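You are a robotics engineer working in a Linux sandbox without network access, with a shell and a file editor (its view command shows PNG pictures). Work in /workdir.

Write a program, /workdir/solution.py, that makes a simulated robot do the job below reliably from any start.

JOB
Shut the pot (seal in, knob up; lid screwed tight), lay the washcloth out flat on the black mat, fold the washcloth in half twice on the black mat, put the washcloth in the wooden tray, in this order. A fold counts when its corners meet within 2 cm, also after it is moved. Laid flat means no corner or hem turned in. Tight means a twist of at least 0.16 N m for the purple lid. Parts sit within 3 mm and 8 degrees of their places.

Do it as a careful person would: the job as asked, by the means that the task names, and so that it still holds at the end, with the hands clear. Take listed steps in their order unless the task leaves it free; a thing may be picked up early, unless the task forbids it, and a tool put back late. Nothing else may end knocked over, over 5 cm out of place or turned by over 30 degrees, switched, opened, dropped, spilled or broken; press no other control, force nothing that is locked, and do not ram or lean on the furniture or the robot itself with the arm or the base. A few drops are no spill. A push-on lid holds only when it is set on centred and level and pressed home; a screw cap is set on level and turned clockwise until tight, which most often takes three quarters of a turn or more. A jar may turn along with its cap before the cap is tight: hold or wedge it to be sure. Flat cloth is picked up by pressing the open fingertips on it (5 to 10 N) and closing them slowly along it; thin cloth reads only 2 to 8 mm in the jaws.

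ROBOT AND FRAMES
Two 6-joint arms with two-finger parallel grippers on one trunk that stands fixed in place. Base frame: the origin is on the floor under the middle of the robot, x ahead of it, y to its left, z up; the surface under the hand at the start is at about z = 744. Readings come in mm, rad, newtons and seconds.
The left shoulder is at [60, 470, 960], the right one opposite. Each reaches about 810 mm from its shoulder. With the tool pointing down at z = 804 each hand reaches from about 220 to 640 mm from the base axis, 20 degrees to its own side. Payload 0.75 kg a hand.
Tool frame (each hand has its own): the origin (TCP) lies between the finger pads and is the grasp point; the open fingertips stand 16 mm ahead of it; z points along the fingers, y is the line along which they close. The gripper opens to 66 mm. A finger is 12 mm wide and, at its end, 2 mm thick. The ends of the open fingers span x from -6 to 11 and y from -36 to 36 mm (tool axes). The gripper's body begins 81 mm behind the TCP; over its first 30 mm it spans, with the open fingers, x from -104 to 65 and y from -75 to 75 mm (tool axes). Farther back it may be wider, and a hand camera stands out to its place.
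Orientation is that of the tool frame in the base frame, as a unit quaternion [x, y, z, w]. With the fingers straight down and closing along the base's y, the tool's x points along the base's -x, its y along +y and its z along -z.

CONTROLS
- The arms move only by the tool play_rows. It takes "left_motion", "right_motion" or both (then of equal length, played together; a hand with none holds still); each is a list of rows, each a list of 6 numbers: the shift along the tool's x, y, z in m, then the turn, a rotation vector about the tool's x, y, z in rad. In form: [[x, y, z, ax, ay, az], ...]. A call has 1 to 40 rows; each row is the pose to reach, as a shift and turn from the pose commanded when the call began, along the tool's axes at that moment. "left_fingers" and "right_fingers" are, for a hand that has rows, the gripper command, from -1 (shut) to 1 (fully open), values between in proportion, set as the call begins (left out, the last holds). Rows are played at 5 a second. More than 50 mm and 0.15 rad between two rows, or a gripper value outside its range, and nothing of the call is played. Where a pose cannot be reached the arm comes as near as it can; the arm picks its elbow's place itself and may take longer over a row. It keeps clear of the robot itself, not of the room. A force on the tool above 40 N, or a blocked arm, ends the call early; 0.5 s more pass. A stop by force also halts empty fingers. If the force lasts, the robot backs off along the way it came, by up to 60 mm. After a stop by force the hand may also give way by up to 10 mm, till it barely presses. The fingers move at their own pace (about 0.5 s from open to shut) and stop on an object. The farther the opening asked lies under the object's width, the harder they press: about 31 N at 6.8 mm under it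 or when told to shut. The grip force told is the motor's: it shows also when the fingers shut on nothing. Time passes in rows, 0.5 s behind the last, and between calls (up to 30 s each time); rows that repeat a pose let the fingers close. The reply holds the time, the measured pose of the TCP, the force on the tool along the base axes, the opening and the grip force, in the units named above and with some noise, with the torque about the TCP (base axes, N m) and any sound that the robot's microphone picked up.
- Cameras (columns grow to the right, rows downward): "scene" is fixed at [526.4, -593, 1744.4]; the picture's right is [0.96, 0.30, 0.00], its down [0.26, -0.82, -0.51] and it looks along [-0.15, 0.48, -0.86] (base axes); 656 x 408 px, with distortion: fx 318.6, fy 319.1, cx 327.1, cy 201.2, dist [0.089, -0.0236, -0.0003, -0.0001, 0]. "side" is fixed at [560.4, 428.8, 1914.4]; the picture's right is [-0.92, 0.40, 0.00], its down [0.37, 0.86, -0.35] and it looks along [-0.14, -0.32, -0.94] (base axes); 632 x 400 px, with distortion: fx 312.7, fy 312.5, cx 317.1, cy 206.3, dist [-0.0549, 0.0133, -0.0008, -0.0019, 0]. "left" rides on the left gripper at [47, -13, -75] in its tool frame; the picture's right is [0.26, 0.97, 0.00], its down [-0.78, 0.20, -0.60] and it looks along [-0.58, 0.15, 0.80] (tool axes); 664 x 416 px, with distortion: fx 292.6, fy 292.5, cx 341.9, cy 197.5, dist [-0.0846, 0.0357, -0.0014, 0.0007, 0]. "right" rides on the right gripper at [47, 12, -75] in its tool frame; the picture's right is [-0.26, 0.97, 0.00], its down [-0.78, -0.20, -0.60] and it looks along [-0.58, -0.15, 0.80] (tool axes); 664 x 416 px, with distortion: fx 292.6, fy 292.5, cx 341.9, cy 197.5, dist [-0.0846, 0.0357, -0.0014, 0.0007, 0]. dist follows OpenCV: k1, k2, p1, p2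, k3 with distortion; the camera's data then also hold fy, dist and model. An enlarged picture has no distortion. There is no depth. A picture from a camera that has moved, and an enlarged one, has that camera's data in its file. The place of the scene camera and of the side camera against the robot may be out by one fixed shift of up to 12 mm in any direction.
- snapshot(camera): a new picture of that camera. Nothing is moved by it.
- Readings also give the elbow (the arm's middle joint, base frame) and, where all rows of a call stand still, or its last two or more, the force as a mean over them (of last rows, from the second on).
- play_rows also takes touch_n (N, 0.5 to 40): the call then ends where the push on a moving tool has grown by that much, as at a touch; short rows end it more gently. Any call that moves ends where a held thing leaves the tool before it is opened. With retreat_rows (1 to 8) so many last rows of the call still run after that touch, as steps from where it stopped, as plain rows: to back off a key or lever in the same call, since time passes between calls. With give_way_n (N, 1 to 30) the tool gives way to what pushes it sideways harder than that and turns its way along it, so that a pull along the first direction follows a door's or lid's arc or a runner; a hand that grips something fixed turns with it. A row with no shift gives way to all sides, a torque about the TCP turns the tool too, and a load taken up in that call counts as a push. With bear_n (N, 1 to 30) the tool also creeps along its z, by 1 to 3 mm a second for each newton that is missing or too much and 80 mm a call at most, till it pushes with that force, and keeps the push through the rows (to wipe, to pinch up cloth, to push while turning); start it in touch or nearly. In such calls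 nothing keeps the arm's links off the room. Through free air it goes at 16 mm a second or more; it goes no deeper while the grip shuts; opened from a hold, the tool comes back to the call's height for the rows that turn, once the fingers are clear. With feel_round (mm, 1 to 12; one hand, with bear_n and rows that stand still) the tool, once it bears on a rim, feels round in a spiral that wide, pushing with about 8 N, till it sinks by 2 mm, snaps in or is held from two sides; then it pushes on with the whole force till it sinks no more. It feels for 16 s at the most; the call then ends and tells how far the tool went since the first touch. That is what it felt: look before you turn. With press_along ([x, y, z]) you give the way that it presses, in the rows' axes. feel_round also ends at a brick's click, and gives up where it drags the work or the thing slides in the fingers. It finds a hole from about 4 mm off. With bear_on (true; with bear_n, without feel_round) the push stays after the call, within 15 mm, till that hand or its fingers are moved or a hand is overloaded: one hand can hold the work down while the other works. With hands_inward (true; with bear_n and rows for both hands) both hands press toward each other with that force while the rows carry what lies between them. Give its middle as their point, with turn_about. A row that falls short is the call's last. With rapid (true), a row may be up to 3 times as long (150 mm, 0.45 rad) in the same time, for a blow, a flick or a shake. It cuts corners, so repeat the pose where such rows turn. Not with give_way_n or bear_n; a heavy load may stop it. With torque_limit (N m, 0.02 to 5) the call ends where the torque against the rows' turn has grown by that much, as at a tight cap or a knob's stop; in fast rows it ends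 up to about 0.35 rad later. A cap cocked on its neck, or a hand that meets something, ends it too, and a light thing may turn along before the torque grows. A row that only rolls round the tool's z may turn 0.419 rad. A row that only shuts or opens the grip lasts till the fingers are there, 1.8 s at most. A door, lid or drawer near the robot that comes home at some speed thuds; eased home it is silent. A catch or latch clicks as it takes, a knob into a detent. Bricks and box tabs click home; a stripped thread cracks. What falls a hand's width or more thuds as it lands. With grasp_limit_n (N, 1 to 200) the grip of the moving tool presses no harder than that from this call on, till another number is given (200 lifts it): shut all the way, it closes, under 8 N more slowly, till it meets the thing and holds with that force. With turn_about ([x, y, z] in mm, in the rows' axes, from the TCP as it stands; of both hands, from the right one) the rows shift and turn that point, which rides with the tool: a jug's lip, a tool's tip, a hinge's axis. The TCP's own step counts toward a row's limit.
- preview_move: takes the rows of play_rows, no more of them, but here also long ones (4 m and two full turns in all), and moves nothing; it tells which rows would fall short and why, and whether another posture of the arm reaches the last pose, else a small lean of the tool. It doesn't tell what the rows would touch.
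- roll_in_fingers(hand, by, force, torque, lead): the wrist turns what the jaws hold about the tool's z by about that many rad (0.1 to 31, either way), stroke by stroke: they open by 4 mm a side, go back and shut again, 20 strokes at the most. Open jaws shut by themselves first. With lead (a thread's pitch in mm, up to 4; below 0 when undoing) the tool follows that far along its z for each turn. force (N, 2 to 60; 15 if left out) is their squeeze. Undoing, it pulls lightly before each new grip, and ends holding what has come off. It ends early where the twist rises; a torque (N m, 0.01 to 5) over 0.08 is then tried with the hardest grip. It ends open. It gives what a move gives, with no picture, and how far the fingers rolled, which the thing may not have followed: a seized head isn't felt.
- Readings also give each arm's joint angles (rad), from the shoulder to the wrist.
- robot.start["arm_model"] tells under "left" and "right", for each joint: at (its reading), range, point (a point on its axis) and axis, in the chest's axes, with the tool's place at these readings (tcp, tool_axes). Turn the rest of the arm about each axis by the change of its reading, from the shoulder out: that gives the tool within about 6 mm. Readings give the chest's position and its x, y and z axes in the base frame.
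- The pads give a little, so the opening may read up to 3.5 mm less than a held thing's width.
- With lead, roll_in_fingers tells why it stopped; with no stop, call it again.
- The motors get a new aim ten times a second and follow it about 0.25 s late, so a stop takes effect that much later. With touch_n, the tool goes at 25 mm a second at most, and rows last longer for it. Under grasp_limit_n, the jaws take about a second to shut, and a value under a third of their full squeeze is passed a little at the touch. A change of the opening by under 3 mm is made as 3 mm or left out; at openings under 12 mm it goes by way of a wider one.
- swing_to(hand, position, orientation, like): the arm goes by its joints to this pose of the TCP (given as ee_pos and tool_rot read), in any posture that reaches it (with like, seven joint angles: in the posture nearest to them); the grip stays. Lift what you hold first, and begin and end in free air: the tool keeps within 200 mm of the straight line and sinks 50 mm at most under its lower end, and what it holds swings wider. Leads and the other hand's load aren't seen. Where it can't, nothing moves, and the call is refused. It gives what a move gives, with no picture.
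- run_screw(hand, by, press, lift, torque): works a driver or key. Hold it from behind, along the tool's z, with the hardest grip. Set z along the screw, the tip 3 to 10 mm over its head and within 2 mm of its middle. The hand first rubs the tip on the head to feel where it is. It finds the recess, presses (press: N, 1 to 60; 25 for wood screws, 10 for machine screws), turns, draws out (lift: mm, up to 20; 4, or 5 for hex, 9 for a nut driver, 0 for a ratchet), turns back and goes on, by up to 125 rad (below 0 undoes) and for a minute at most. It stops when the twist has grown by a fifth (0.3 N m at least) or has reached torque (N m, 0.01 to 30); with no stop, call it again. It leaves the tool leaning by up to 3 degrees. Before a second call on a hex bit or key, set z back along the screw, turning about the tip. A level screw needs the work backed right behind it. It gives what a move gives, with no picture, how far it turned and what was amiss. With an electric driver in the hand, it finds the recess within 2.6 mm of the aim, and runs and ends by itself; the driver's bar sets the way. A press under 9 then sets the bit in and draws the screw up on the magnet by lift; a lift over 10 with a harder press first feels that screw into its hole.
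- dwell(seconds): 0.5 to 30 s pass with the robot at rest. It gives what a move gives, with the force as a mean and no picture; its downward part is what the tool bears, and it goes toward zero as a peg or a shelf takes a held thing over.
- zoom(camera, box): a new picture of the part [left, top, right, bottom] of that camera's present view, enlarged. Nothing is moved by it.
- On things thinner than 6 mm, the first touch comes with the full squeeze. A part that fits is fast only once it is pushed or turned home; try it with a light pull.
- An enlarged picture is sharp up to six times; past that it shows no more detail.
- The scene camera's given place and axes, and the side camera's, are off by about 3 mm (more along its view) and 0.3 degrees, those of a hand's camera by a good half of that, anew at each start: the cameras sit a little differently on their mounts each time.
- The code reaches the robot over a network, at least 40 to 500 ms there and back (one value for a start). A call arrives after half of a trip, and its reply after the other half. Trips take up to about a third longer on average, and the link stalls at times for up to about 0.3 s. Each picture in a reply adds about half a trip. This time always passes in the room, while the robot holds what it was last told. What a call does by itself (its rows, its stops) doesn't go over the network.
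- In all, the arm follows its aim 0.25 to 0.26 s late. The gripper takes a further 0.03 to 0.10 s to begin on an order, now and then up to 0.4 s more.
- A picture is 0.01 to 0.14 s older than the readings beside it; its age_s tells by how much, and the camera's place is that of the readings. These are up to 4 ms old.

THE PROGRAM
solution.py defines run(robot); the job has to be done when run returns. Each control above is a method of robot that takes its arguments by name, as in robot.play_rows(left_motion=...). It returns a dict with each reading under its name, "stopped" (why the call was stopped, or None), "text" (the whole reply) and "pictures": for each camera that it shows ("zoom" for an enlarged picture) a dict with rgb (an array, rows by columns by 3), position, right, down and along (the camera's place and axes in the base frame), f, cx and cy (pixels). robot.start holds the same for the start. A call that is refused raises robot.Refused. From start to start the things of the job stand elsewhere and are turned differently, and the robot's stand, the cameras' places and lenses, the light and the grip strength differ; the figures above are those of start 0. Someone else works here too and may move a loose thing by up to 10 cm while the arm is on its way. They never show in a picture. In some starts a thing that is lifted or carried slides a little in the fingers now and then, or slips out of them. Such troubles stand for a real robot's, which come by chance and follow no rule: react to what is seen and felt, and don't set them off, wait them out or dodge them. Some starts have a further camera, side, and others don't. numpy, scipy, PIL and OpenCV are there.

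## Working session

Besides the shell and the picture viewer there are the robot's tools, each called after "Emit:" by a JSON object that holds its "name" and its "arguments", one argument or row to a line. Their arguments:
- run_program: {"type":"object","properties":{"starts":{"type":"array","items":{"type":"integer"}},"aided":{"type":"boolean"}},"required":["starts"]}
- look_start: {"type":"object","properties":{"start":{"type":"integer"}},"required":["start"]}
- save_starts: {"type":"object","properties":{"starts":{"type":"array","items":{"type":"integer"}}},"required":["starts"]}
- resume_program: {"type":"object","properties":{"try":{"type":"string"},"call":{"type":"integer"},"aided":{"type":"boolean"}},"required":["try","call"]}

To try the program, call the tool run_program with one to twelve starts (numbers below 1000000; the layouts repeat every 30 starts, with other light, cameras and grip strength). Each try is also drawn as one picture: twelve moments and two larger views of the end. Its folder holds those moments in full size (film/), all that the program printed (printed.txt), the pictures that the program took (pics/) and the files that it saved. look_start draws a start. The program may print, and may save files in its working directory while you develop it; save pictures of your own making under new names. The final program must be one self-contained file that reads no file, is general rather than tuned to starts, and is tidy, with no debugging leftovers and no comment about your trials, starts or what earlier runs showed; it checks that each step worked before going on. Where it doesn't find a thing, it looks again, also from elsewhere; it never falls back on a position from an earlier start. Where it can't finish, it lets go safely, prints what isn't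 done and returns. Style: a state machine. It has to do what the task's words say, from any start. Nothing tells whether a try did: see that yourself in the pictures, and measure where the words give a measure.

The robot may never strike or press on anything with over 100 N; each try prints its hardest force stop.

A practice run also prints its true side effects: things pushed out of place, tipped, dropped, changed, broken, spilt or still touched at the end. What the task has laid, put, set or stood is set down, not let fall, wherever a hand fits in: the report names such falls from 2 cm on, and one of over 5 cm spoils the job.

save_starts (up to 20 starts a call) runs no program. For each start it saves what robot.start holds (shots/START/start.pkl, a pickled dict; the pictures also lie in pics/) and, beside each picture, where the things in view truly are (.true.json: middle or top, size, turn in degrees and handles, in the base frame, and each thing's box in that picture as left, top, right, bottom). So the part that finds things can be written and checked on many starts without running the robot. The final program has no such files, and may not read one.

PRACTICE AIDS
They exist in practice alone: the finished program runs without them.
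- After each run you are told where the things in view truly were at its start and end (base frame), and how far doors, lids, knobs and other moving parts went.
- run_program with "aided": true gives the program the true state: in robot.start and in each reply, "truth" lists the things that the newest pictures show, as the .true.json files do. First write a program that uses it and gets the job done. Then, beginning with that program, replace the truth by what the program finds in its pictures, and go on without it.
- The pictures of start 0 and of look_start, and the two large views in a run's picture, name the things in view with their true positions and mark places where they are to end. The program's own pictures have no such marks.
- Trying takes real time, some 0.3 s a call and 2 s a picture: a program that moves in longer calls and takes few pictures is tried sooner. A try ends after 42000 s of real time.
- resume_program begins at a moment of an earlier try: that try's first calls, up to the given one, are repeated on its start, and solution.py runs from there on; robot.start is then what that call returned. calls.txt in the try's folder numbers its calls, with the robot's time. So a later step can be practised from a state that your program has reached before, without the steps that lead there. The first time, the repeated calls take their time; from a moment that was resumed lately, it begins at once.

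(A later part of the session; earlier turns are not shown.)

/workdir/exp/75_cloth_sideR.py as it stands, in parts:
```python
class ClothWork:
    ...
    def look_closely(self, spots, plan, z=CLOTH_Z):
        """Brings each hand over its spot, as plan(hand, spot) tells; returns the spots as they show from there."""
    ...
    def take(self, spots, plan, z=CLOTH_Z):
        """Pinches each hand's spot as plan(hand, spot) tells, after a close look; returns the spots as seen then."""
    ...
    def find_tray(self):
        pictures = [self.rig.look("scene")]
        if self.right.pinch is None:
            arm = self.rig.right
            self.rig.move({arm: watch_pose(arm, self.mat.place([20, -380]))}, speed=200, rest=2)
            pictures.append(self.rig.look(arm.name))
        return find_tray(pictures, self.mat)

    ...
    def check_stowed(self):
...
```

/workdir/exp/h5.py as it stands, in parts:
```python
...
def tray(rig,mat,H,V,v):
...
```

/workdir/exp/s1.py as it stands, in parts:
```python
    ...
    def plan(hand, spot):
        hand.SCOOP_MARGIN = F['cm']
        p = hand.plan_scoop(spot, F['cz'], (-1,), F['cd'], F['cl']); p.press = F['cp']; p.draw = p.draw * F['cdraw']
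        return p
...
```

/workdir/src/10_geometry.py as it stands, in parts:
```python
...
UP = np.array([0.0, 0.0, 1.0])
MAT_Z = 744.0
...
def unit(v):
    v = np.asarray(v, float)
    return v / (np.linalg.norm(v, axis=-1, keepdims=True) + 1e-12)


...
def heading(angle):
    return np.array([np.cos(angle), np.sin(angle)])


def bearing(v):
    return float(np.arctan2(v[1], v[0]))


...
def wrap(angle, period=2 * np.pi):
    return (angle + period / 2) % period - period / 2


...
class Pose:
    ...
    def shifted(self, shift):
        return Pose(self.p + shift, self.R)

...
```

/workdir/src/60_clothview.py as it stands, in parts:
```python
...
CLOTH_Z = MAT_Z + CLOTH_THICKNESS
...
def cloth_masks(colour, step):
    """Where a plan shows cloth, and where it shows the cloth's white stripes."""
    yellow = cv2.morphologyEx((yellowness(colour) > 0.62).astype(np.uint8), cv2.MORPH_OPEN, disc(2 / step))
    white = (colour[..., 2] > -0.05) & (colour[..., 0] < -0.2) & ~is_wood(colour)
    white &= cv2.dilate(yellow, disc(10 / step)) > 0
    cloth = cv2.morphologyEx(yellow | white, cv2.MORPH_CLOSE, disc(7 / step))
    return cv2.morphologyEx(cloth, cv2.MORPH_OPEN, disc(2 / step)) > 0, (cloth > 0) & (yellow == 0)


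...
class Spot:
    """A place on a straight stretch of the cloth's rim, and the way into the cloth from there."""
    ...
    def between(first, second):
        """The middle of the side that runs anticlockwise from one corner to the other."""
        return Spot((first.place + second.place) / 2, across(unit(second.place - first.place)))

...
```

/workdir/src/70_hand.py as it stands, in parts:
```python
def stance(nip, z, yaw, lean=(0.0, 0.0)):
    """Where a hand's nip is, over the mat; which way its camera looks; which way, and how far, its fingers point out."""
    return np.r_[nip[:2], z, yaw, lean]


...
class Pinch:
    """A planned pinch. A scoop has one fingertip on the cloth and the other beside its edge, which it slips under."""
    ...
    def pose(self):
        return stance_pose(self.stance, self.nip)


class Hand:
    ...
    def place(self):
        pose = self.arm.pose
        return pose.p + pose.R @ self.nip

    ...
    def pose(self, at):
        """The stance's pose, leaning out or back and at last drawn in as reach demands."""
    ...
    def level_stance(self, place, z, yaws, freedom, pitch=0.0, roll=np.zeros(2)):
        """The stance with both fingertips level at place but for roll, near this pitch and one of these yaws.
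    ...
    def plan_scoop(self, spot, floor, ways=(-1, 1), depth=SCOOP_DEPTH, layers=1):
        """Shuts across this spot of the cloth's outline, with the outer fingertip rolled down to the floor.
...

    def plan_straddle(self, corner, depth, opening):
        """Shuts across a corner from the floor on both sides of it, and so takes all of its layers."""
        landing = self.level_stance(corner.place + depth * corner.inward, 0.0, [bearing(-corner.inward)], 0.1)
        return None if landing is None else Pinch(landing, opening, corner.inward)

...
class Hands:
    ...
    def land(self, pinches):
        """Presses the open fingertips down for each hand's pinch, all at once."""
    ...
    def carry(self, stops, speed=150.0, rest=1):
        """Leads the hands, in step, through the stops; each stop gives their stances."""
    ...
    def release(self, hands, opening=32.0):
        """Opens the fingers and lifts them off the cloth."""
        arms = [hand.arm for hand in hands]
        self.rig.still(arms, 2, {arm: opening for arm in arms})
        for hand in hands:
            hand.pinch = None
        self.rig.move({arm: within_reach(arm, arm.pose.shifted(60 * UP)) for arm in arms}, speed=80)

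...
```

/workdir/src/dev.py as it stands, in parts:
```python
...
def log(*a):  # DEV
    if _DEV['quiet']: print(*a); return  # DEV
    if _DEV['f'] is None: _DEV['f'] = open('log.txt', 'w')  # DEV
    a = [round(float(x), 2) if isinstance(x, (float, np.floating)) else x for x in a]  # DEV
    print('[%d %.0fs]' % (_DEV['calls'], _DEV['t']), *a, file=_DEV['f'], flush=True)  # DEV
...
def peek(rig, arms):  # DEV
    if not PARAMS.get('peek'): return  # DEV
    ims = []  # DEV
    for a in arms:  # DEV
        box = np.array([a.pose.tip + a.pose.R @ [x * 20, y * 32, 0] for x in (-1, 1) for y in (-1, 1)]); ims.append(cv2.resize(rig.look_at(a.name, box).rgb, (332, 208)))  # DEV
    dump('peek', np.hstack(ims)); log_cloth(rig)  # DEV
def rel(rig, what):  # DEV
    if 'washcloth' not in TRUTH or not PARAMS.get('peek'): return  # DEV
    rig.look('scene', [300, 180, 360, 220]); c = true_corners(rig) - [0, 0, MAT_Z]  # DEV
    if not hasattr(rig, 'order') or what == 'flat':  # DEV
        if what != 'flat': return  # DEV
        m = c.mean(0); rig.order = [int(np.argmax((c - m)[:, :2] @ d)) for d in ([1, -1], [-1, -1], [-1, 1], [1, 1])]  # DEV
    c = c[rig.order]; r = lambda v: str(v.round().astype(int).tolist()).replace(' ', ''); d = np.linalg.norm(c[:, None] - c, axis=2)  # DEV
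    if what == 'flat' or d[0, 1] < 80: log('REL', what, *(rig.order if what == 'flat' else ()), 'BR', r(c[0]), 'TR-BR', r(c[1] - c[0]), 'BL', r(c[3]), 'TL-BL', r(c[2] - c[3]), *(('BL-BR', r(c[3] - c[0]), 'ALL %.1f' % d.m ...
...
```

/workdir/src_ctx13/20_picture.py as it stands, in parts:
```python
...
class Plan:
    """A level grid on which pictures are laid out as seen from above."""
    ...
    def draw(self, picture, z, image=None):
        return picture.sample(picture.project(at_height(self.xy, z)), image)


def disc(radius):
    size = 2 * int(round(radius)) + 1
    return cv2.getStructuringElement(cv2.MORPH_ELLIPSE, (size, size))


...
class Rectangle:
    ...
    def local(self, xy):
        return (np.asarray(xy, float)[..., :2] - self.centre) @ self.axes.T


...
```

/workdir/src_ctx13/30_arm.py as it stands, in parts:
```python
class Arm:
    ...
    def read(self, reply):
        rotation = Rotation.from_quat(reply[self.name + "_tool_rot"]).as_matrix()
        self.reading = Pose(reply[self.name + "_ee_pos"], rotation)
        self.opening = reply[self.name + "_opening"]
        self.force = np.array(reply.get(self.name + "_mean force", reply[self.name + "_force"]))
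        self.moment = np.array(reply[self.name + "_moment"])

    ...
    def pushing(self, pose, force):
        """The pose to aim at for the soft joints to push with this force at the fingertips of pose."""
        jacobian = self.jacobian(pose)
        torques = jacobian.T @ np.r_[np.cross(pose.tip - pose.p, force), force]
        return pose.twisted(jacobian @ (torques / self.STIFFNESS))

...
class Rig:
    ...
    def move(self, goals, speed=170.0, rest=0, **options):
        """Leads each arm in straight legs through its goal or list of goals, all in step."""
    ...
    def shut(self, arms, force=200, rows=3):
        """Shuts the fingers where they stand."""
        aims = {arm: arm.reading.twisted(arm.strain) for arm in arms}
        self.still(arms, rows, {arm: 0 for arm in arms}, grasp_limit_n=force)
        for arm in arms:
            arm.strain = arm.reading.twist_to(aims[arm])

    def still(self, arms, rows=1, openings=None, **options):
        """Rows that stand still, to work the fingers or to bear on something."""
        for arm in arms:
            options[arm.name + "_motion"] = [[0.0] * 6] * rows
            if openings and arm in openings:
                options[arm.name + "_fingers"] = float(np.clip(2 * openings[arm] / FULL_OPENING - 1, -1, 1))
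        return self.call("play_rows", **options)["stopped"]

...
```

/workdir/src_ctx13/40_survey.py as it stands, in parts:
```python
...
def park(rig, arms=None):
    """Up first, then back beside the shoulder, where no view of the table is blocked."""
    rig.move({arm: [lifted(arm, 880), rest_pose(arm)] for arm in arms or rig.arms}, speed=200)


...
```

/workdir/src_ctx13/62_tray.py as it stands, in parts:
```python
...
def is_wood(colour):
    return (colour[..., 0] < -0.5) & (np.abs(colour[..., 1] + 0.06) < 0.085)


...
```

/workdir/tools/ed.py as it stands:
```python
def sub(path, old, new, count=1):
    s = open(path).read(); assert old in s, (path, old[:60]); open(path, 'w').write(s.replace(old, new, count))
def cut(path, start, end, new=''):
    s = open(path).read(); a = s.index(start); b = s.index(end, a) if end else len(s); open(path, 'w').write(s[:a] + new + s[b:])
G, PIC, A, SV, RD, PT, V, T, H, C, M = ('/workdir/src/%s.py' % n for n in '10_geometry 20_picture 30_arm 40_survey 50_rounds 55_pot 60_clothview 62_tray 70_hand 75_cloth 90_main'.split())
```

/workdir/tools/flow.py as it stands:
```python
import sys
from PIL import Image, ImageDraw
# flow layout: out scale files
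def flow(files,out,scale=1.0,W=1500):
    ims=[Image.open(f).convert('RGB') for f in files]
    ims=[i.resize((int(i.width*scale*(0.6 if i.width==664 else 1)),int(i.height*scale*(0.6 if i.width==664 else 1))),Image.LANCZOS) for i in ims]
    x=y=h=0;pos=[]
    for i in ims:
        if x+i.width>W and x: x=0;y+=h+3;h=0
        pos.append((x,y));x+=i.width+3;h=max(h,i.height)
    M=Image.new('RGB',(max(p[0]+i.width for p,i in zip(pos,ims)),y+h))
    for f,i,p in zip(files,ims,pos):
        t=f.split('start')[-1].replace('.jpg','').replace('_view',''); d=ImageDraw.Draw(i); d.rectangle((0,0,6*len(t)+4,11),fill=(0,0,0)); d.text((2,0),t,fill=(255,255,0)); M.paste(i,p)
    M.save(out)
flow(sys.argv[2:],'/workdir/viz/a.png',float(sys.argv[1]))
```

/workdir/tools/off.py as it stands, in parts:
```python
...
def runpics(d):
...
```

View /workdir/viz/a.png

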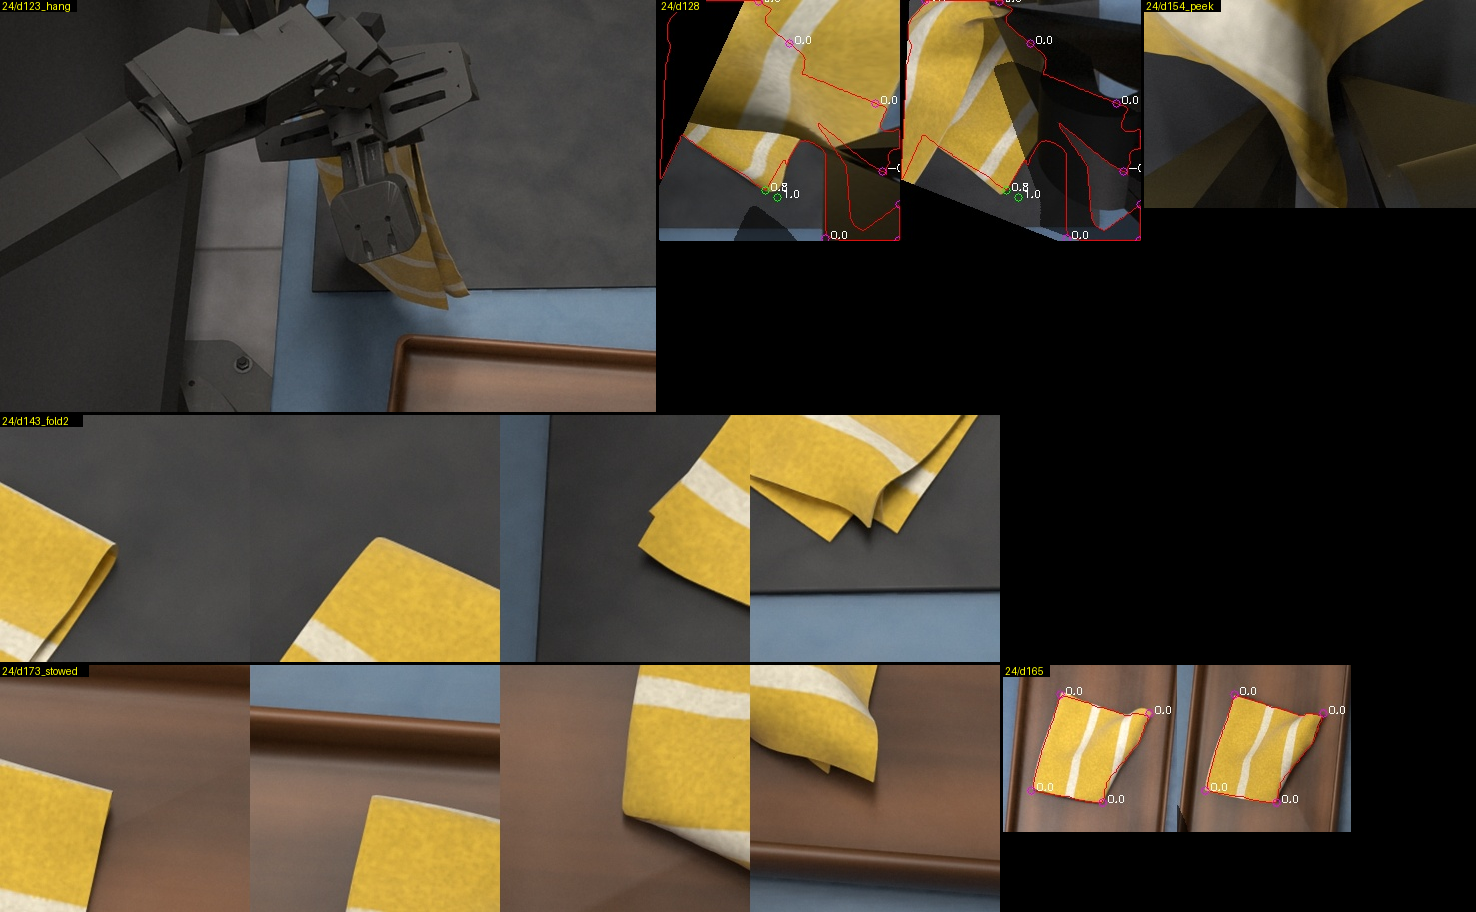

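```bash
cd /workdir && python3 tools/flow.py 1.0 runs/13[45]_start24/d*_{view,peek}.jpg; grep -h "landed right\|shut right\|REL" runs/097_*/log.txt | tail -8 | cut -c1-160
```

```text
[177 291s] REL hang BR [481,43,45] TR-BR [4,4,-3] BL [463,54,49] TL-BL [12,-1,-10] BL-BR [-18,11,4] ALL 24.1 xy 23.1
[184 303s] REL released BR [494,88,1] TR-BR [0,3,0] BL [487,96,5] TL-BL [6,-3,1] BL-BR [-7,8,4] ALL 11.4 xy 10.6
[201 323s] REL around BR [494,88,1] TR-BR [0,3,0] BL [487,96,5] TL-BL [6,-3,1] BL-BR [-7,8,4] ALL 11.4 xy 10.6
[204 325s] REL shut BR [494,88,1] TR-BR [0,3,0] BL [486,96,6] TL-BL [7,-3,0] BL-BR [-8,8,5] ALL 12.4 xy 11.3
[207 329s] REL dragged BR [546,-50,1] TR-BR [-2,1,0] BL [536,-47,6] TL-BL [7,-1,0] BL-BR [-10,3,5] ALL 11.6 xy 10.4
[210 333s] REL rim BR [579,-198,1] TR-BR [-2,1,0] BL [569,-193,5] TL-BL [6,-2,0] BL-BR [-10,5,4] ALL 11.9 xy 11.2
[213 336s] REL laid BR [594,-302,3] TR-BR [-2,1,1] BL [582,-301,9] TL-BL [7,3,-2] BL-BR [-12,1,6] ALL 13.5 xy 12.0
[216 339s] REL released BR [594,-302,3] TR-BR [-2,1,1] BL [582,-301,9] TL-BL [7,3,-2] BL-BR [-12,1,6] ALL 13.5 xy 12.0
```

View /workdir/viz/a.png

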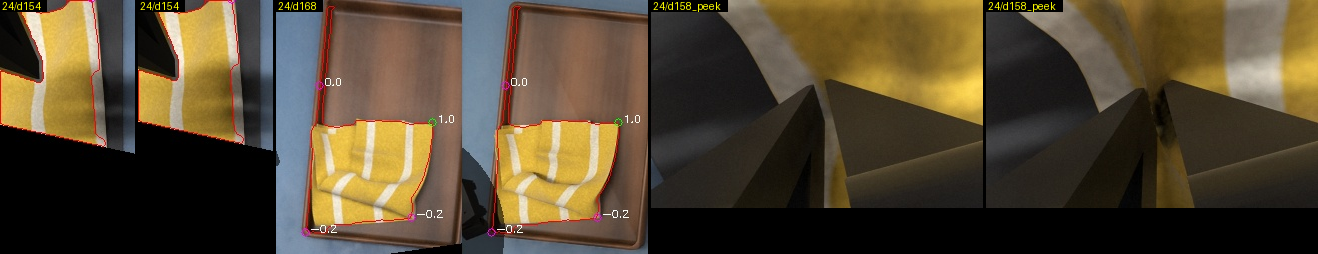

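```bash
cd /workdir
cat tools/off.py | head -30; sed -n 1,86p src/20_picture.py
```

```text
# offline access to the solution's code
import glob, pickle, numpy as np
src=''.join(open(f).read() for f in ['/workdir/src/10_geometry.py','/workdir/src/dev.py']+sorted(glob.glob('/workdir/src/[2-8]*.py')))
exec(compile(src,'sol','exec'))
_DEV['quiet']=True
def start(s): return pickle.load(open(f'/workdir/shots/{s}/start.pkl','rb'))
def runpics(d):
    out={}
    for n,r in pickle.load(open(d+'/pics.pkl','rb')).items():
        if r['rgb'] is None: continue
        p=Picture(dict(rgb=cv2.imdecode(r['rgb'],1),position=r['pose'][0],right=r['pose'][1][:,0],down=r['pose'][1][:,1],along=r['pose'][1][:,2],f=r['focal'][0],fy=r['focal'][1],cx=r['centre'][0],cy=r['centre'][1],dist=r['distortion']),r['table_colour'])
        p.camera=r['camera']; p.truth=r['truth']; p.number=n
        if r.get('tool'): p.tool=Pose(*r['tool'])
        if r.get('hidden') is not None: p.hidden=cv2.imdecode(r['hidden'],0).astype(np.float32)
        out[n]=p
    return out
class Picture:
    """A camera picture. Its colours are (blue, green, light) log ratios to the table's."""

    def __init__(self, data, table_colour=None):
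        self.rgb = np.asarray(data["rgb"])
        self.pose = Pose(data["position"], np.column_stack([data[k] for k in ("right", "down", "along")]))
        self.focal = np.array([data["f"], data.get("fy", data["f"])], float)
        self.centre = np.array([data["cx"], data["cy"]], float)
        self.distortion = np.array(data.get("dist", np.zeros(5)), float)
        self.size = np.array(self.rgb.shape[1::-1])
        smooth = cv2.GaussianBlur(self.rgb.astype(np.float32), (0, 0), 0.8) + 3
        red, green, blue = np.log(smooth).transpose(2, 0, 1)
        colour = np.dstack([blue - red, green - (red + blue) / 2, np.log(smooth.mean(axis=2))])
        if table_colour is None:
            lit = colour[colour[..., 2] > np.log(45)]
            table_colour = np.median(lit[lit[:, 0] > np.percentile(lit[:, 0], 98) - 0.15], axis=0)
        self.table_colour = table_colour
        self.colour = (colour - table_colour).astype(np.float32)
        self.hidden = np.zeros(self.rgb.shape[:2], np.float32)

    def project(self, points, pose=None):
        """Pixels of base-frame points; far outside the picture for those out of view."""
        pose = pose or self.pose
        local = (np.asarray(points, float) - pose.p) @ pose.R
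        depth = np.maximum(local[..., 2], 1e-3)
        x, y = np.clip(local[..., 0] / depth, -2, 2), np.clip(local[..., 1] / depth, -2, 2)
        k1, k2, p1, p2, k3 = self.distortion
        r2 = x * x + y * y
        gain = np.maximum(1 + r2 * (k1 + r2 * (k2 + r2 * k3)), 0.7)
        bent = np.stack([x * gain + 2 * p1 * x * y + p2 * (r2 + 2 * x * x),
                         y * gain + 2 * p2 * x * y + p1 * (r2 + 2 * y * y)], axis=-1)
        return self.centre + self.focal * bent

    def rays(self, pixels):
        pixels = np.asarray(pixels, float)
        bent = ((pixels - self.centre) / self.focal).reshape(-1, 1, 2)
        straight = cv2.undistortPoints(bent, np.eye(3), self.distortion).reshape(pixels.shape)
        return unit(at_height(straight, 1.0) @ self.pose.R.T)

    def on_plane(self, pixels, z):
        rays = self.rays(pixels)
        return self.pose.p + rays * ((z - self.pose.p[2]) / np.minimum(rays[..., 2:], -1e-3))

    def holds(self, pixels, margin=0):
        return ((pixels >= margin) & (pixels <= self.size - 1 - margin)).all(axis=-1)

    def sample(self, pixels, image=None):
        """Colours at a two-dimensional array of pixels; NaN outside the picture."""
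        image = self.colour if image is None else image
        pixels = np.asarray(pixels, np.float32)
        return cv2.remap(image, pixels[..., 0], pixels[..., 1], cv2.INTER_LINEAR, borderValue=(np.nan,) * 4)


class Plan:
    """A level grid on which pictures are laid out as seen from above."""

    def __init__(self, centre, half, step):
        half = np.broadcast_to(half, 2)
        self.corner = np.asarray(centre, float)[:2] + half
        self.step = float(step)
        self.shape = tuple(np.round(2 * half / step).astype(int) + 1)
        rows, columns = np.indices(self.shape)
        self.xy = self.place(np.dstack([columns, rows]))

    def place(self, cells):
        return self.corner - self.step * np.asarray(cells, float)[..., ::-1]

    def cell(self, xy):
        return ((self.corner - np.asarray(xy, float)[..., :2]) / self.step)[..., ::-1]

    def draw(self, picture, z, image=None):
        return picture.sample(picture.project(at_height(self.xy, z)), image)


def disc(radius):
    size = 2 * int(round(radius)) + 1
    return cv2.getStructuringElement(cv2.MORPH_ELLIPSE, (size, size))


def is_table(colour):
    return (colour[..., 0] > -0.15) & (colour[..., 1] > -0.15) & (colour[..., 2] > -0.9)


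def is_mat(colour):
    return (np.abs(colour[..., 0] + 0.34) < 0.15) & (np.abs(colour[..., 2] + 0.45) < 0.5)
```

```bash
cd /workdir && cat > /tmp/t.py <<'E'
exec(open('tools/off.py').read())
P=runpics('runs/134_start24'); print([(n,p.camera) for n,p in P.items()])
p=P[154]; plan=Plan([375,-90],[3,30],2.0)
c=plan.draw(p,749); 
for r in (0,1,2): print(np.array2string(c[1,:,r],precision=2,max_line_width=250))
print(plan.xy[1,:,1])
P2=runpics('runs/127_start24')
for n in (136,137,138):
    if n in P2:
        c=plan.draw(P2[n],749); print(n,P2[n].camera)
        for r in (0,2): print(np.array2string(c[1,:,r],precision=2,max_line_width=250))
cv2.imwrite('viz/a.png',np.hstack([p.rgb[...,::-1],P2[137].rgb[...,::-1]]))
E
python3 /tmp/t.py
```

```text
[(148, 'scene'), (150, 'scene'), (152, 'right'), (154, 'right'), (158, 'right'), (159, 'scene')]
[-1.52 -1.51 -1.53 -1.51 -1.53 -1.56 -1.59 -1.59 -1.58 -1.61 -1.62 -1.41 -0.72 -0.55 -0.52 -0.52 -0.51 -0.6  -0.46 -0.33 -0.31 -0.33 -0.33 -0.35 -0.36 -0.33 -0.33 -0.33 -0.04 -0.02 -0.  ]
[ 0.37  0.35  0.36  0.34  0.36  0.37  0.37  0.38  0.37  0.38  0.38  0.3   0.07  0.03  0.02  0.02  0.02  0.02 -0.03 -0.05 -0.07 -0.06 -0.03 -0.03 -0.02 -0.02 -0.03 -0.03 -0.02 -0.02  0.  ]
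[-0.28 -0.3  -0.34 -0.37 -0.37 -0.38 -0.38 -0.44 -0.49 -0.52 -0.52 -0.51 -0.33 -0.24 -0.33 -0.34 -0.43 -0.55 -2.21 -1.75 -1.45 -1.32 -1.35 -1.36 -1.35 -1.31 -1.3  -1.26 -0.76 -0.67 -0.61]
[ -60.  -62.  -64.  -66.  -68.  -70.  -72.  -74.  -76.  -78.  -80.  -82.  -84.  -86.  -88.  -90.  -92.  -94.  -96.  -98. -100. -102. -104. -106. -108. -110. -112. -114. -116. -118. -120.]Traceback (most recent call last):
  File "/tmp/t.py", line 12, in <module>
    cv2.imwrite('viz/a.png',np.hstack([p.rgb[...,::-1],P2[137].rgb[...,::-1]]))
                                                       ~~^^^^^
KeyError: 137
```

View /workdir/viz/a.png

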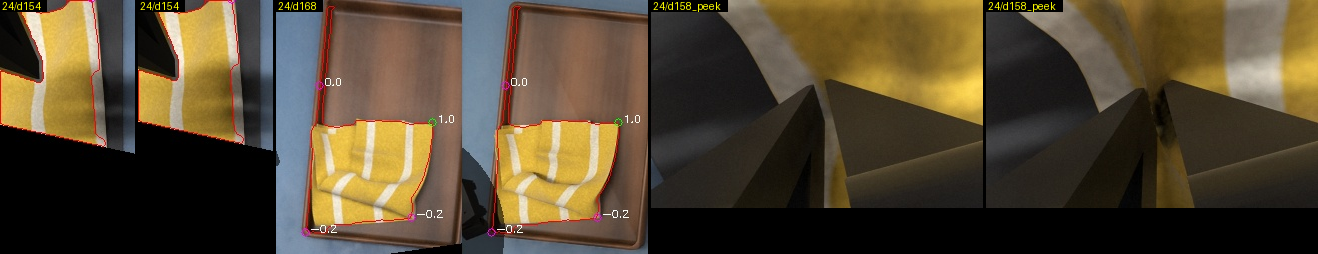

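```bash
cd /workdir && PYTHONPATH=tools python3 - <<'E'
from ed import *
sub(V,'''    white = (colour[..., 2] > -0.05) & (colour[..., 0] < -0.2) & ~is_wood(colour)
    white &= cv2.dilate(yellow, disc(10 / step)) > 0
''','''    blue, green, light = np.nan_to_num(colour).transpose(2, 0, 1)
    total, weight = (cv2.GaussianBlur(np.float32(image), (0, 0), 6 / step) for image in (light * yellow, yellow))
    shaded = (np.abs(blue + 0.53) < 0.1) & (green > -0.02) & (light > total / (weight + 1e-6) - 0.3)
    white = ((light > -0.05) & (blue < -0.2) & ~is_wood(colour)) | shaded
    white &= cv2.dilate(yellow, disc(12 / step)) > 0
''')
sub(H,'''    def plan_straddle(''','''    def plan_sweep(self, spot, roll, opening, depth, z):
        """Slides the lower fingertip of the leaning hand this deep under a thick, rounded fold."""
        inward, run = spot.inward, depth + 8.0
        middle = spot.place + (opening / 2 * np.cos(roll) - 8.0) * inward
        landing = self.level_stance(middle, z + (opening / 2 + 2) * np.sin(roll), [bearing(inward) - np.pi / 2], 0.0,
                                    roll=roll * inward)
        return None if landing is None else Pinch(landing, opening, inward, run * inward, press=0.0)

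    def plan_straddle(''')
E
cat > exp/s1.py <<'E'
F.update(cr=0.7, cw=30, cd=14, cz=1.0, ch=50, sz=12, sr=0.3)
def experiment(job):
    self = job.cloth; rig = job.rig
    hand, hands, sheet = self.right, self.hands, self.sheet
    rel(rig, 'start')
    park(self.rig, [self.rig.left])
    self.tray = self.find_tray()
    spot = Spot.between(sheet.near_right, sheet.far_right)
    plan = lambda hand, spot: hand.plan_sweep(spot, F['cr'], F['cw'], F['cd'], F['cz'])
    spot = self.look_closely({hand: spot}, plan, CLOTH_Z + 4)[hand]
    p = plan(hand, spot); draw, p.draw = p.draw, p.draw * 0
    hands.land({hand: p}); log('  landed0', hand.place - p.stance[:3] - MAT_Z * UP, hand.arm.force)
    rig.move({hand.arm: p.pose.shifted(draw)}, speed=30, rest=2); log('  swept', hand.place - p.stance[:3] - MAT_Z * UP - draw, hand.arm.force)
    peek(rig, [hand.arm]); rel(rig, 'swept')
    hand.pinch, hand.nip = p, p.nip
    rig.shut([hand.arm], hands.GRIP); hand.stance = np.r_[hand.place - MAT_Z * UP, p.stance[3:]]; log('  shut', hand.arm.opening)
    peek(rig, [hand.arm]); rel(self.rig, "clamped")
    first = hand.stance; inset = (first[:2] - spot.place) @ spot.inward
    def at(distance, z, roll):
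        return {hand: stance(self.tray.place([along, -distance]), z, self.tray.yaw, roll * self.tray.axes[1])}
    hands.carry([{hand: first + [0, -10, 12, 0, 0, 0]}, {hand: first + [0, -40, 35, 0, 0, 0]}], 80)
    rel(rig, 'lifted')
    along = np.clip(self.tray.local(first[:2])[0], -55, 55)
    hands.carry([at(-150, F['ch'], F['cr']), at(-50, F['ch'], F['cr']), at(20, 38, F['sr']), at(74 - inset + 4, F['sz'], F['sr'])], 90, rest=2)
    rel(rig, 'in tray')
    hands.release([hand], 30)
    try: self.check_stowed()
    except Trouble as t: log('TROUBLE', t); rel(rig, 'end')
E
echo "['136', dict(), dict(cr=0.45, cw=34, cd=18)]" > queue.txt; ./mk 'peek=1,queue=1' exp/s1.py
```

```text
(no output)
```

Emit:
{"name": "resume_program", "arguments": {
  "try": "127_start24",
  "call": 147,
  "aided": true
}}

```text
start 24: the program ran to its end; ended at 227 s after 16 calls; force stops 0; side effects: none; picture: runs/136_start24/film.png
truly, at the start (base frame, mm): body butter pot middle [332.0, 393.0, 766.0], turned -32.0 degrees; white seal middle [302.0, 480.0, 746.0], turned 97.0 degrees; purple lid middle [416.0, 602.0, 750.0], turned 58.0 degrees; washcloth middle [567.0, 470.0, 764.0], its own corners [[575.0, 477.0, 741.0], [606.0, 374.0, 748.0], [503.0, 510.0, 741.0], [573.0, 600.0, 745.0]], 23% lying open; black mat top [490.0, 100.0, 744.0], turned -90.0 degrees; cloth tray top [522.0, -302.0, 746.0], turned -96.0 degrees
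truly, at the end (base frame, mm): body butter pot middle [332.0, 393.0, 766.0], turned -32.0 degrees; white seal middle [302.0, 480.0, 746.0], turned 97.0 degrees; purple lid middle [416.0, 602.0, 750.0], turned 58.0 degrees; washcloth middle [384.0, -17.0, 750.0], its own corners [[448.0, 57.0, 746.0], [453.0, 48.0, 745.0], [442.0, 52.0, 760.0], [445.0, 53.0, 748.0]], 26% lying open; black mat top [490.0, 100.0, 744.0], turned -90.0 degrees; cloth tray top [522.0, -302.0, 746.0], turned -96.0 degrees; wooden tray middle [522.0, -302.0, 754.0], turned -96.0 degrees
EXC
```

Emit:
{"name": "resume_program", "arguments": {
  "try": "127_start24",
  "call": 147,
  "aided": true
}}

```text
start 24: the program ran to its end; ended at 243 s after 33 calls; force stops 0; side effects: none; picture: runs/137_start24/film.png
truly, at the start (base frame, mm): body butter pot middle [332.0, 393.0, 766.0], turned -32.0 degrees; white seal middle [302.0, 480.0, 746.0], turned 97.0 degrees; purple lid middle [416.0, 602.0, 750.0], turned 58.0 degrees; washcloth middle [567.0, 470.0, 764.0], its own corners [[575.0, 477.0, 741.0], [606.0, 374.0, 748.0], [503.0, 510.0, 741.0], [573.0, 600.0, 745.0]], 23% lying open; black mat top [490.0, 100.0, 744.0], turned -90.0 degrees; cloth tray top [522.0, -302.0, 746.0], turned -96.0 degrees
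truly, at the end (base frame, mm): body butter pot middle [332.0, 393.0, 766.0], turned -32.0 degrees; white seal middle [302.0, 480.0, 746.0], turned 97.0 degrees; purple lid middle [416.0, 602.0, 750.0], turned 58.0 degrees; washcloth middle [462.0, -284.0, 750.0], its own corners [[535.0, -212.0, 750.0], [538.0, -211.0, 747.0], [530.0, -231.0, 762.0], [532.0, -228.0, 750.0]], 27% lying open; black mat top [490.0, 100.0, 744.0], turned -90.0 degrees; cloth tray top [522.0, -302.0, 746.0], turned -96.0 degrees; wooden tray middle [522.0, -302.0, 754.0], turned -96.0 degrees
```

```bash
cd /workdir && G='REL\|shut\|landed\|swept\|VAR\|Error\|stopped\|Trouble\|TROU\|close\|sheet' X='REL start' W=150 ./lg 136 137; rm -f viz/a.png; python3 tools/flow.py 1.0 $(ls runs/13[67]_start24/d*.jpg)
```

```text
== runs/136_start24/
[147 209s] VAR 0 {}
[154 218s]   close look right [376.1 -92.4] [-0.3  6.2] err [ -55.3 -135.4]
[156 221s]   landed0 [-4.6  2.   2.9] [-1.1 -1.9  6.3]
[157 223s]   swept [ 0.9 -1.2  3.3] [-2.8 -5.2  5.4]
[159 223s] REL swept BR [443,48,1] TR-BR [-5,9,1] BL [431,52,16] TL-BL [4,1,-12] BL-BR [-12,4,15] ALL 19.6 xy 12.6
[160 225s]   shut 0.0
[162 225s] REL clamped BR [443,48,1] TR-BR [-5,9,1] BL [431,52,16] TL-BL [4,1,-12] BL-BR [-12,4,15] ALL 19.6 xy 12.6
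    raise Trouble("the cloth slipped or the hand was stopped")
<run_path>.Trouble: the cloth slipped or the hand was stopped
== runs/137_start24/
[147 209s] VAR 1 {'cr': 0.45, 'cw': 34, 'cd': 18}
[154 218s]   close look right [376.1 -92.4] [-0.  1.] err [ -55.1 -140.7]
[156 221s]   landed0 [-6.1  0.5  0.7] [-1.  -2.2  5.5]
[157 223s]   swept [-4.5  1.5  0.9] [-3.9 -4.2  1.6]
[159 223s] REL swept BR [443,48,1] TR-BR [-5,8,2] BL [431,51,16] TL-BL [3,0,-11] BL-BR [-12,3,15] ALL 19.4 xy 12.4
[160 226s]   shut 3.2
[162 226s] REL clamped BR [443,48,1] TR-BR [-6,8,1] BL [433,48,16] TL-BL [1,4,-12] BL-BR [-10,0,15] ALL 18.0 xy 10.0
[164 228s] REL lifted BR [444,20,1] TR-BR [-5,2,3] BL [433,2,16] TL-BL [1,5,-11] BL-BR [-11,-18,15] ALL 25.9 xy 21.1
[166 233s] REL in tray BR [528,-211,3] TR-BR [-3,-1,3] BL [520,-232,18] TL-BL [2,4,-12] BL-BR [-8,-21,15] ALL 27.0 xy 22.5
[171 240s] sheet [ 531.1 -238.7] sides [329.6 176.7 344.6  11.1] fill 0.861 gaps [25.   0.6  0.5 25. ] shown 1.0 turn -4.83 scores [0.0, 0.0, -0.0, 0.
[175 241s] REL stowed BR [528,-211,3] TR-BR [-3,-1,3] BL [520,-231,18] TL-BL [2,3,-12] BL-BR [-8,-20,15] ALL 26.2 xy 21.5
[179 241s] TROUBLE the folds have come apart
[180 241s] REL end BR [528,-211,3] TR-BR [-3,-1,3] BL [520,-231,18] TL-BL [2,3,-12] BL-BR [-8,-20,15] ALL 26.2 xy 21.5
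```

View /workdir/viz/a.png

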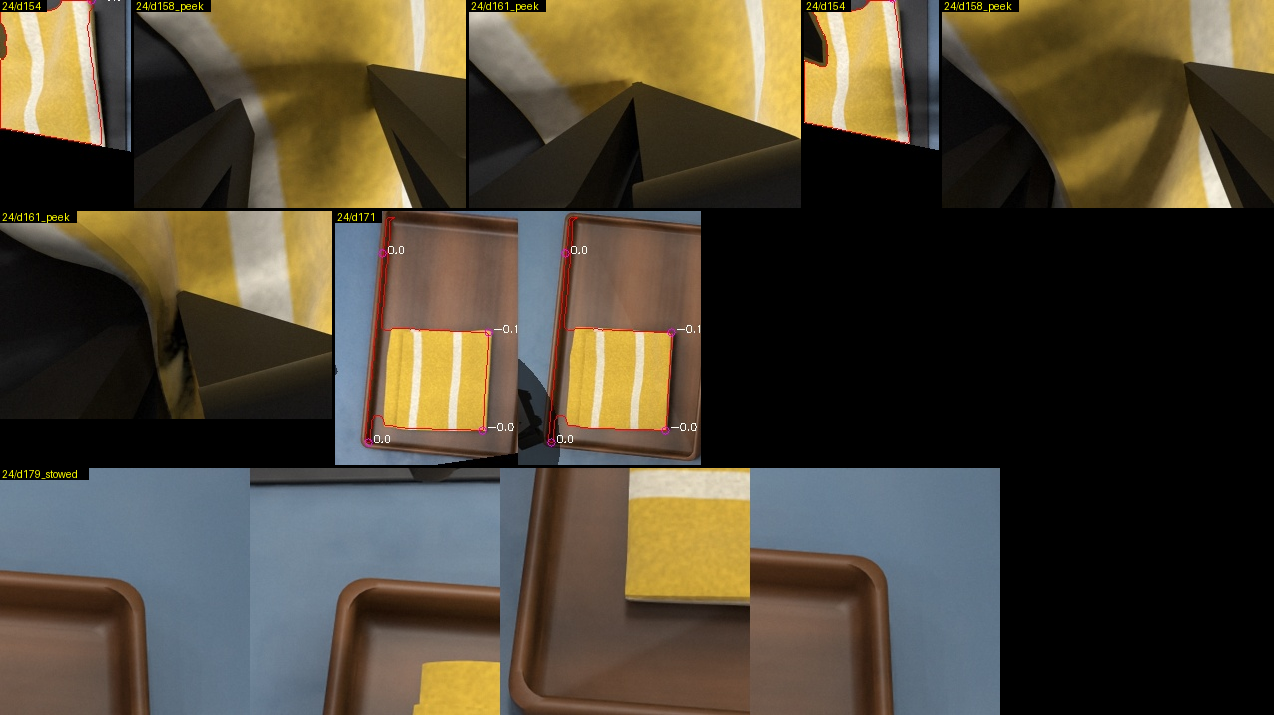

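```bash
cd /workdir
python3 - <<'E'
s=open('exp/s1.py').read()
s=s.replace("F.update(cr=0.7, cw=30, cd=14, cz=1.0,","F.update(cr=0.45, cw=28, cd=24, cz=0.5, keep=1.0,")
s=s.replace("CLOTH_Z + 4)[hand]","CLOTH_Z + 1)[hand]")
s=s.replace("rig.shut([hand.arm], hands.GRIP); hand","""y = p.pose.R[:, 1] * np.sign(-p.pose.R[2, 1])
    rig.move({hand.arm: p.pose.shifted(draw + F['keep'] * F['cw'] / 2 * y)}, speed=200, rest=4, openings={hand.arm: 0}, touching=True, grasp_limit_n=30); log('  moved', hand.place - p.stance[:3] - MAT_Z * UP - draw, hand.arm.force)
    hand""")
open('exp/s1.py','w').write(s)
s=open('src/70_hand.py').read()
s=s.replace("depth + 8.0","depth + 12.0").replace("np.cos(roll) - 8.0","np.cos(roll) - 12.0")
open('src/70_hand.py','w').write(s)
E
echo "['138', dict(), dict(keep=0.5, cr=0.35, cw=34)]" > queue.txt; ./mk 'peek=1,queue=1' exp/s1.py
```

```text
(no output)
```

Emit:
{"name": "resume_program", "arguments": {
  "try": "127_start24",
  "call": 147,
  "aided": true
}}

```text
start 24: the program ran to its end; ended at 242 s after 33 calls; force stops 0; side effects: none; picture: runs/138_start24/film.png
truly, at the start (base frame, mm): body butter pot middle [332.0, 393.0, 766.0], turned -32.0 degrees; white seal middle [302.0, 480.0, 746.0], turned 97.0 degrees; purple lid middle [416.0, 602.0, 750.0], turned 58.0 degrees; washcloth middle [567.0, 470.0, 764.0], its own corners [[575.0, 477.0, 741.0], [606.0, 374.0, 748.0], [503.0, 510.0, 741.0], [573.0, 600.0, 745.0]], 23% lying open; black mat top [490.0, 100.0, 744.0], turned -90.0 degrees; cloth tray top [522.0, -302.0, 746.0], turned -96.0 degrees
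truly, at the end (base frame, mm): body butter pot middle [332.0, 393.0, 766.0], turned -32.0 degrees; white seal middle [302.0, 480.0, 746.0], turned 97.0 degrees; purple lid middle [416.0, 602.0, 750.0], turned 58.0 degrees; washcloth middle [462.0, -290.0, 750.0], its own corners [[538.0, -217.0, 750.0], [541.0, -219.0, 747.0], [532.0, -241.0, 761.0], [533.0, -237.0, 751.0]], 28% lying open; black mat top [490.0, 100.0, 744.0], turned -90.0 degrees; cloth tray top [522.0, -302.0, 746.0], turned -96.0 degrees; wooden tray middle [522.0, -302.0, 754.0], turned -96.0 degrees
```

Emit:
{"name": "resume_program", "arguments": {
  "try": "127_start24",
  "call": 147,
  "aided": true
}}

```text
start 24: the program ran to its end; ended at 242 s after 33 calls; force stops 0; side effects: none; picture: runs/139_start24/film.png
truly, at the start (base frame, mm): body butter pot middle [332.0, 393.0, 766.0], turned -32.0 degrees; white seal middle [302.0, 480.0, 746.0], turned 97.0 degrees; purple lid middle [416.0, 602.0, 750.0], turned 58.0 degrees; washcloth middle [567.0, 470.0, 764.0], its own corners [[575.0, 477.0, 741.0], [606.0, 374.0, 748.0], [503.0, 510.0, 741.0], [573.0, 600.0, 745.0]], 23% lying open; black mat top [490.0, 100.0, 744.0], turned -90.0 degrees; cloth tray top [522.0, -302.0, 746.0], turned -96.0 degrees
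truly, at the end (base frame, mm): body butter pot middle [332.0, 393.0, 766.0], turned -32.0 degrees; white seal middle [302.0, 480.0, 746.0], turned 97.0 degrees; purple lid middle [416.0, 602.0, 750.0], turned 58.0 degrees; washcloth middle [462.0, -287.0, 750.0], its own corners [[536.0, -214.0, 750.0], [538.0, -213.0, 747.0], [528.0, -233.0, 761.0], [530.0, -229.0, 751.0]], 27% lying open; black mat top [490.0, 100.0, 744.0], turned -90.0 degrees; cloth tray top [522.0, -302.0, 746.0], turned -96.0 degrees; wooden tray middle [522.0, -302.0, 754.0], turned -96.0 degrees
```

```bash
cd /workdir && G='REL\|shut\|landed\|swept\|VAR\|Error\|stopped\|Trouble\|moved\|close' X='REL start\|REL end' W=150 ./lg 138 139; rm -f viz/a.png; python3 tools/flow.py 1.0 $(ls runs/13[89]_start24/d*peek.jpg)
```

```text
== runs/138_start24/
[147 209s] VAR 0 {}
[154 218s]   close look right [376.1 -92.4] [-0.1  2.6] err [ -55.2 -139. ]
[156 221s]   landed0 [-5.2  1.   1.2] [-2.5 -1.8  4.5]
[157 223s]   swept [-2.2  1.   1.3] [-4.3 -5.2  3.6]
[159 223s] REL swept BR [443,48,1] TR-BR [-5,8,1] BL [431,52,16] TL-BL [3,1,-12] BL-BR [-12,4,15] ALL 19.6 xy 12.6
[160 225s]   moved [-1.  -6.7 -3.7] [4.5 5.5 0.2]
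[160 225s]   shut 4.0
[162 225s] REL clamped BR [443,48,1] TR-BR [-6,8,1] BL [435,36,15] TL-BL [0,5,-10] BL-BR [-8,-12,14] ALL 23.9 xy 20.1
[164 227s] REL lifted BR [443,17,1] TR-BR [-6,4,3] BL [429,-3,16] TL-BL [2,5,-11] BL-BR [-14,-20,15] ALL 28.7 xy 25.3
[166 233s] REL in tray BR [531,-219,3] TR-BR [-3,2,3] BL [521,-241,18] TL-BL [2,3,-11] BL-BR [-10,-22,15] ALL 28.4 xy 25.0
[175 241s] REL stowed BR [531,-219,3] TR-BR [-3,2,3] BL [522,-241,17] TL-BL [1,4,-10] BL-BR [-9,-22,14] ALL 27.6 xy 24.7
== runs/139_start24/
[147 209s] VAR 1 {'keep': 0.5, 'cr': 0.35, 'cw': 34}
[154 218s]   close look right [376.1 -92.4] [-0.   0.9] err [ -55.1 -140.8]
[156 222s]   landed0 [-6.6  1.1  1.2] [-1.2 -2.1  7.2]
[157 224s]   swept [-1.9 -0.6  1.2] [-4.3 -6.1  3.3]
[159 224s] REL swept BR [443,48,1] TR-BR [-5,8,1] BL [431,52,16] TL-BL [3,1,-12] BL-BR [-12,4,15] ALL 19.6 xy 12.6
[160 226s]   moved [-0.7 -4.9 -2.9] [ 4.6  4.8 -0.3]
[160 226s]   shut 5.8
[162 226s] REL clamped BR [443,48,1] TR-BR [-6,8,1] BL [434,41,16] TL-BL [1,5,-11] BL-BR [-9,-7,15] ALL 20.7 xy 15.3
[164 228s] REL lifted BR [441,23,1] TR-BR [-6,2,3] BL [426,5,16] TL-BL [2,5,-11] BL-BR [-15,-18,15] ALL 27.8 xy 23.4
[166 233s] REL in tray BR [528,-213,3] TR-BR [-2,-1,4] BL [518,-233,17] TL-BL [1,3,-10] BL-BR [-10,-20,14] ALL 26.4 xy 22.4
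[175 240s] REL stowed BR [528,-213,3] TR-BR [-2,-1,3] BL [518,-233,17] TL-BL [2,4,-10] BL-BR [-10,-20,14] ALL 26.4 xy 22.4
```

View /workdir/viz/a.png

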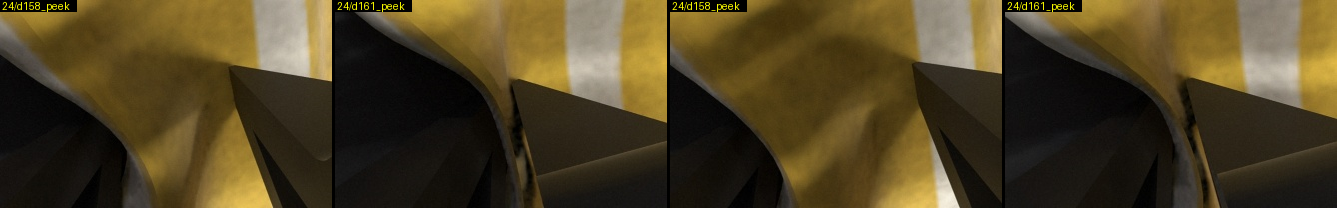

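```bash
cd /workdir
cat > exp/s2.py <<'E'
F.update(mode='scoop', cd=17, cl=3.0, cm=8, cp=6, pre=5, ch=45, sz=12, cw=52, dir=2.1)
def experiment(job):
    self = job.cloth; rig = job.rig
    hand, hands, sheet = self.right, self.hands, self.sheet
    rel(rig, 'start')
    park(self.rig, [self.rig.left])
    self.tray = self.find_tray()
    if F['mode'] == 'scoop':
        def plan(hand, spot):
            hand.SCOOP_MARGIN = F['cm']
            p = hand.plan_scoop(spot, 0.0, (-1,), F['cd'], F['cl']); p.press = F['cp']; p.draw = unit(p.draw) * F['pre']
            return p
        spot = self.look_closely({hand: Spot.between(sheet.near_right, sheet.far_right)}, plan, CLOTH_Z + 3)[hand]
        p = plan(hand, spot); hands.land({hand: p}); log('  landed', hand.place - p.stance[:3] - MAT_Z * UP, hand.arm.force)
        peek(rig, [hand.arm]); hand.pinch, hand.nip = p, p.nip
        goal = hand.arm.pushing(p.pose.shifted(unit(p.draw) * p.opening / 2 + 2 * UP), -p.press * UP)
        rig.move({hand.arm: goal}, speed=200, rest=4, openings={hand.arm: 0}, touching=True, grasp_limit_n=30)
        log('  moved', hand.place - p.stance[:3] - MAT_Z * UP, hand.arm.force, 'shut', hand.arm.opening)
        hand.stance = np.r_[hand.place - MAT_Z * UP, p.stance[3:]]; peek(rig, [hand.arm])
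        way = self.tray.yaw - np.pi / 2; reach = 74 - F['cd'] + 4; yaw = self.tray.yaw
    else:
        def plan(hand, corner):
            landing = hand.level_stance(corner.place + F['cd'] * corner.inward, 0.0, [bearing(corner.inward)], 0.1)
            return Pinch(landing, F['cw'], corner.inward)
        spot = self.take({hand: sheet.near_right}, plan, CLOTH_Z + 3)[hand]
        way = self.tray.yaw - F['dir']; reach = 105 - F['cd']; yaw = wrap(way + np.pi)
    rel(self.rig, "clamped")
    first = hand.stance; out = heading(way)
    hands.carry([{hand: first + np.r_[d * out, z, 0, 0, 0]} for d, z in ((5, 15), (40, 36))], 80)
    rel(rig, 'lifted')
    end = self.tray.place([np.clip(self.tray.local(first[:2])[0], -55, 55), 0]) + reach * out
    def at(back, z): return {hand: stance(end - back * out, z, yaw)}
    hands.carry([at(210, F['ch']), at(110, F['ch']), at(35, 35), at(0, F['sz'])], 90, rest=2)
    rel(rig, 'in tray')
    hands.release([hand], 24)
    try: self.check_stowed()
    except Trouble as t: log('TROUBLE', t); rel(rig, 'end')
E
echo "['140', dict(), dict(mode='corner', cd=13)]" > queue.txt; ./mk 'peek=1,queue=1' exp/s2.py
```

```text
(no output)
```

Emit:
{"name": "resume_program", "arguments": {
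  "try": "127_start24",
  "call": 147,
  "aided": true
}}

```text
start 24: the program ran to its end; ended at 240 s after 30 calls; force stops 0; side effects: none; picture: runs/140_start24/film.png
truly, at the start (base frame, mm): body butter pot middle [332.0, 393.0, 766.0], turned -32.0 degrees; white seal middle [302.0, 480.0, 746.0], turned 97.0 degrees; purple lid middle [416.0, 602.0, 750.0], turned 58.0 degrees; washcloth middle [567.0, 470.0, 764.0], its own corners [[575.0, 477.0, 741.0], [606.0, 374.0, 748.0], [503.0, 510.0, 741.0], [573.0, 600.0, 745.0]], 23% lying open; black mat top [490.0, 100.0, 744.0], turned -90.0 degrees; cloth tray top [522.0, -302.0, 746.0], turned -96.0 degrees
truly, at the end (base frame, mm): body butter pot middle [332.0, 393.0, 766.0], turned -32.0 degrees; white seal middle [302.0, 480.0, 746.0], turned 97.0 degrees; purple lid middle [416.0, 602.0, 750.0], turned 58.0 degrees; washcloth middle [456.0, -286.0, 750.0], its own corners [[526.0, -220.0, 748.0], [529.0, -224.0, 747.0], [523.0, -218.0, 761.0], [524.0, -216.0, 749.0]], 24% lying open; black mat top [490.0, 100.0, 744.0], turned -90.0 degrees; cloth tray top [522.0, -302.0, 746.0], turned -96.0 degrees; wooden tray middle [522.0, -302.0, 754.0], turned -96.0 degrees
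```

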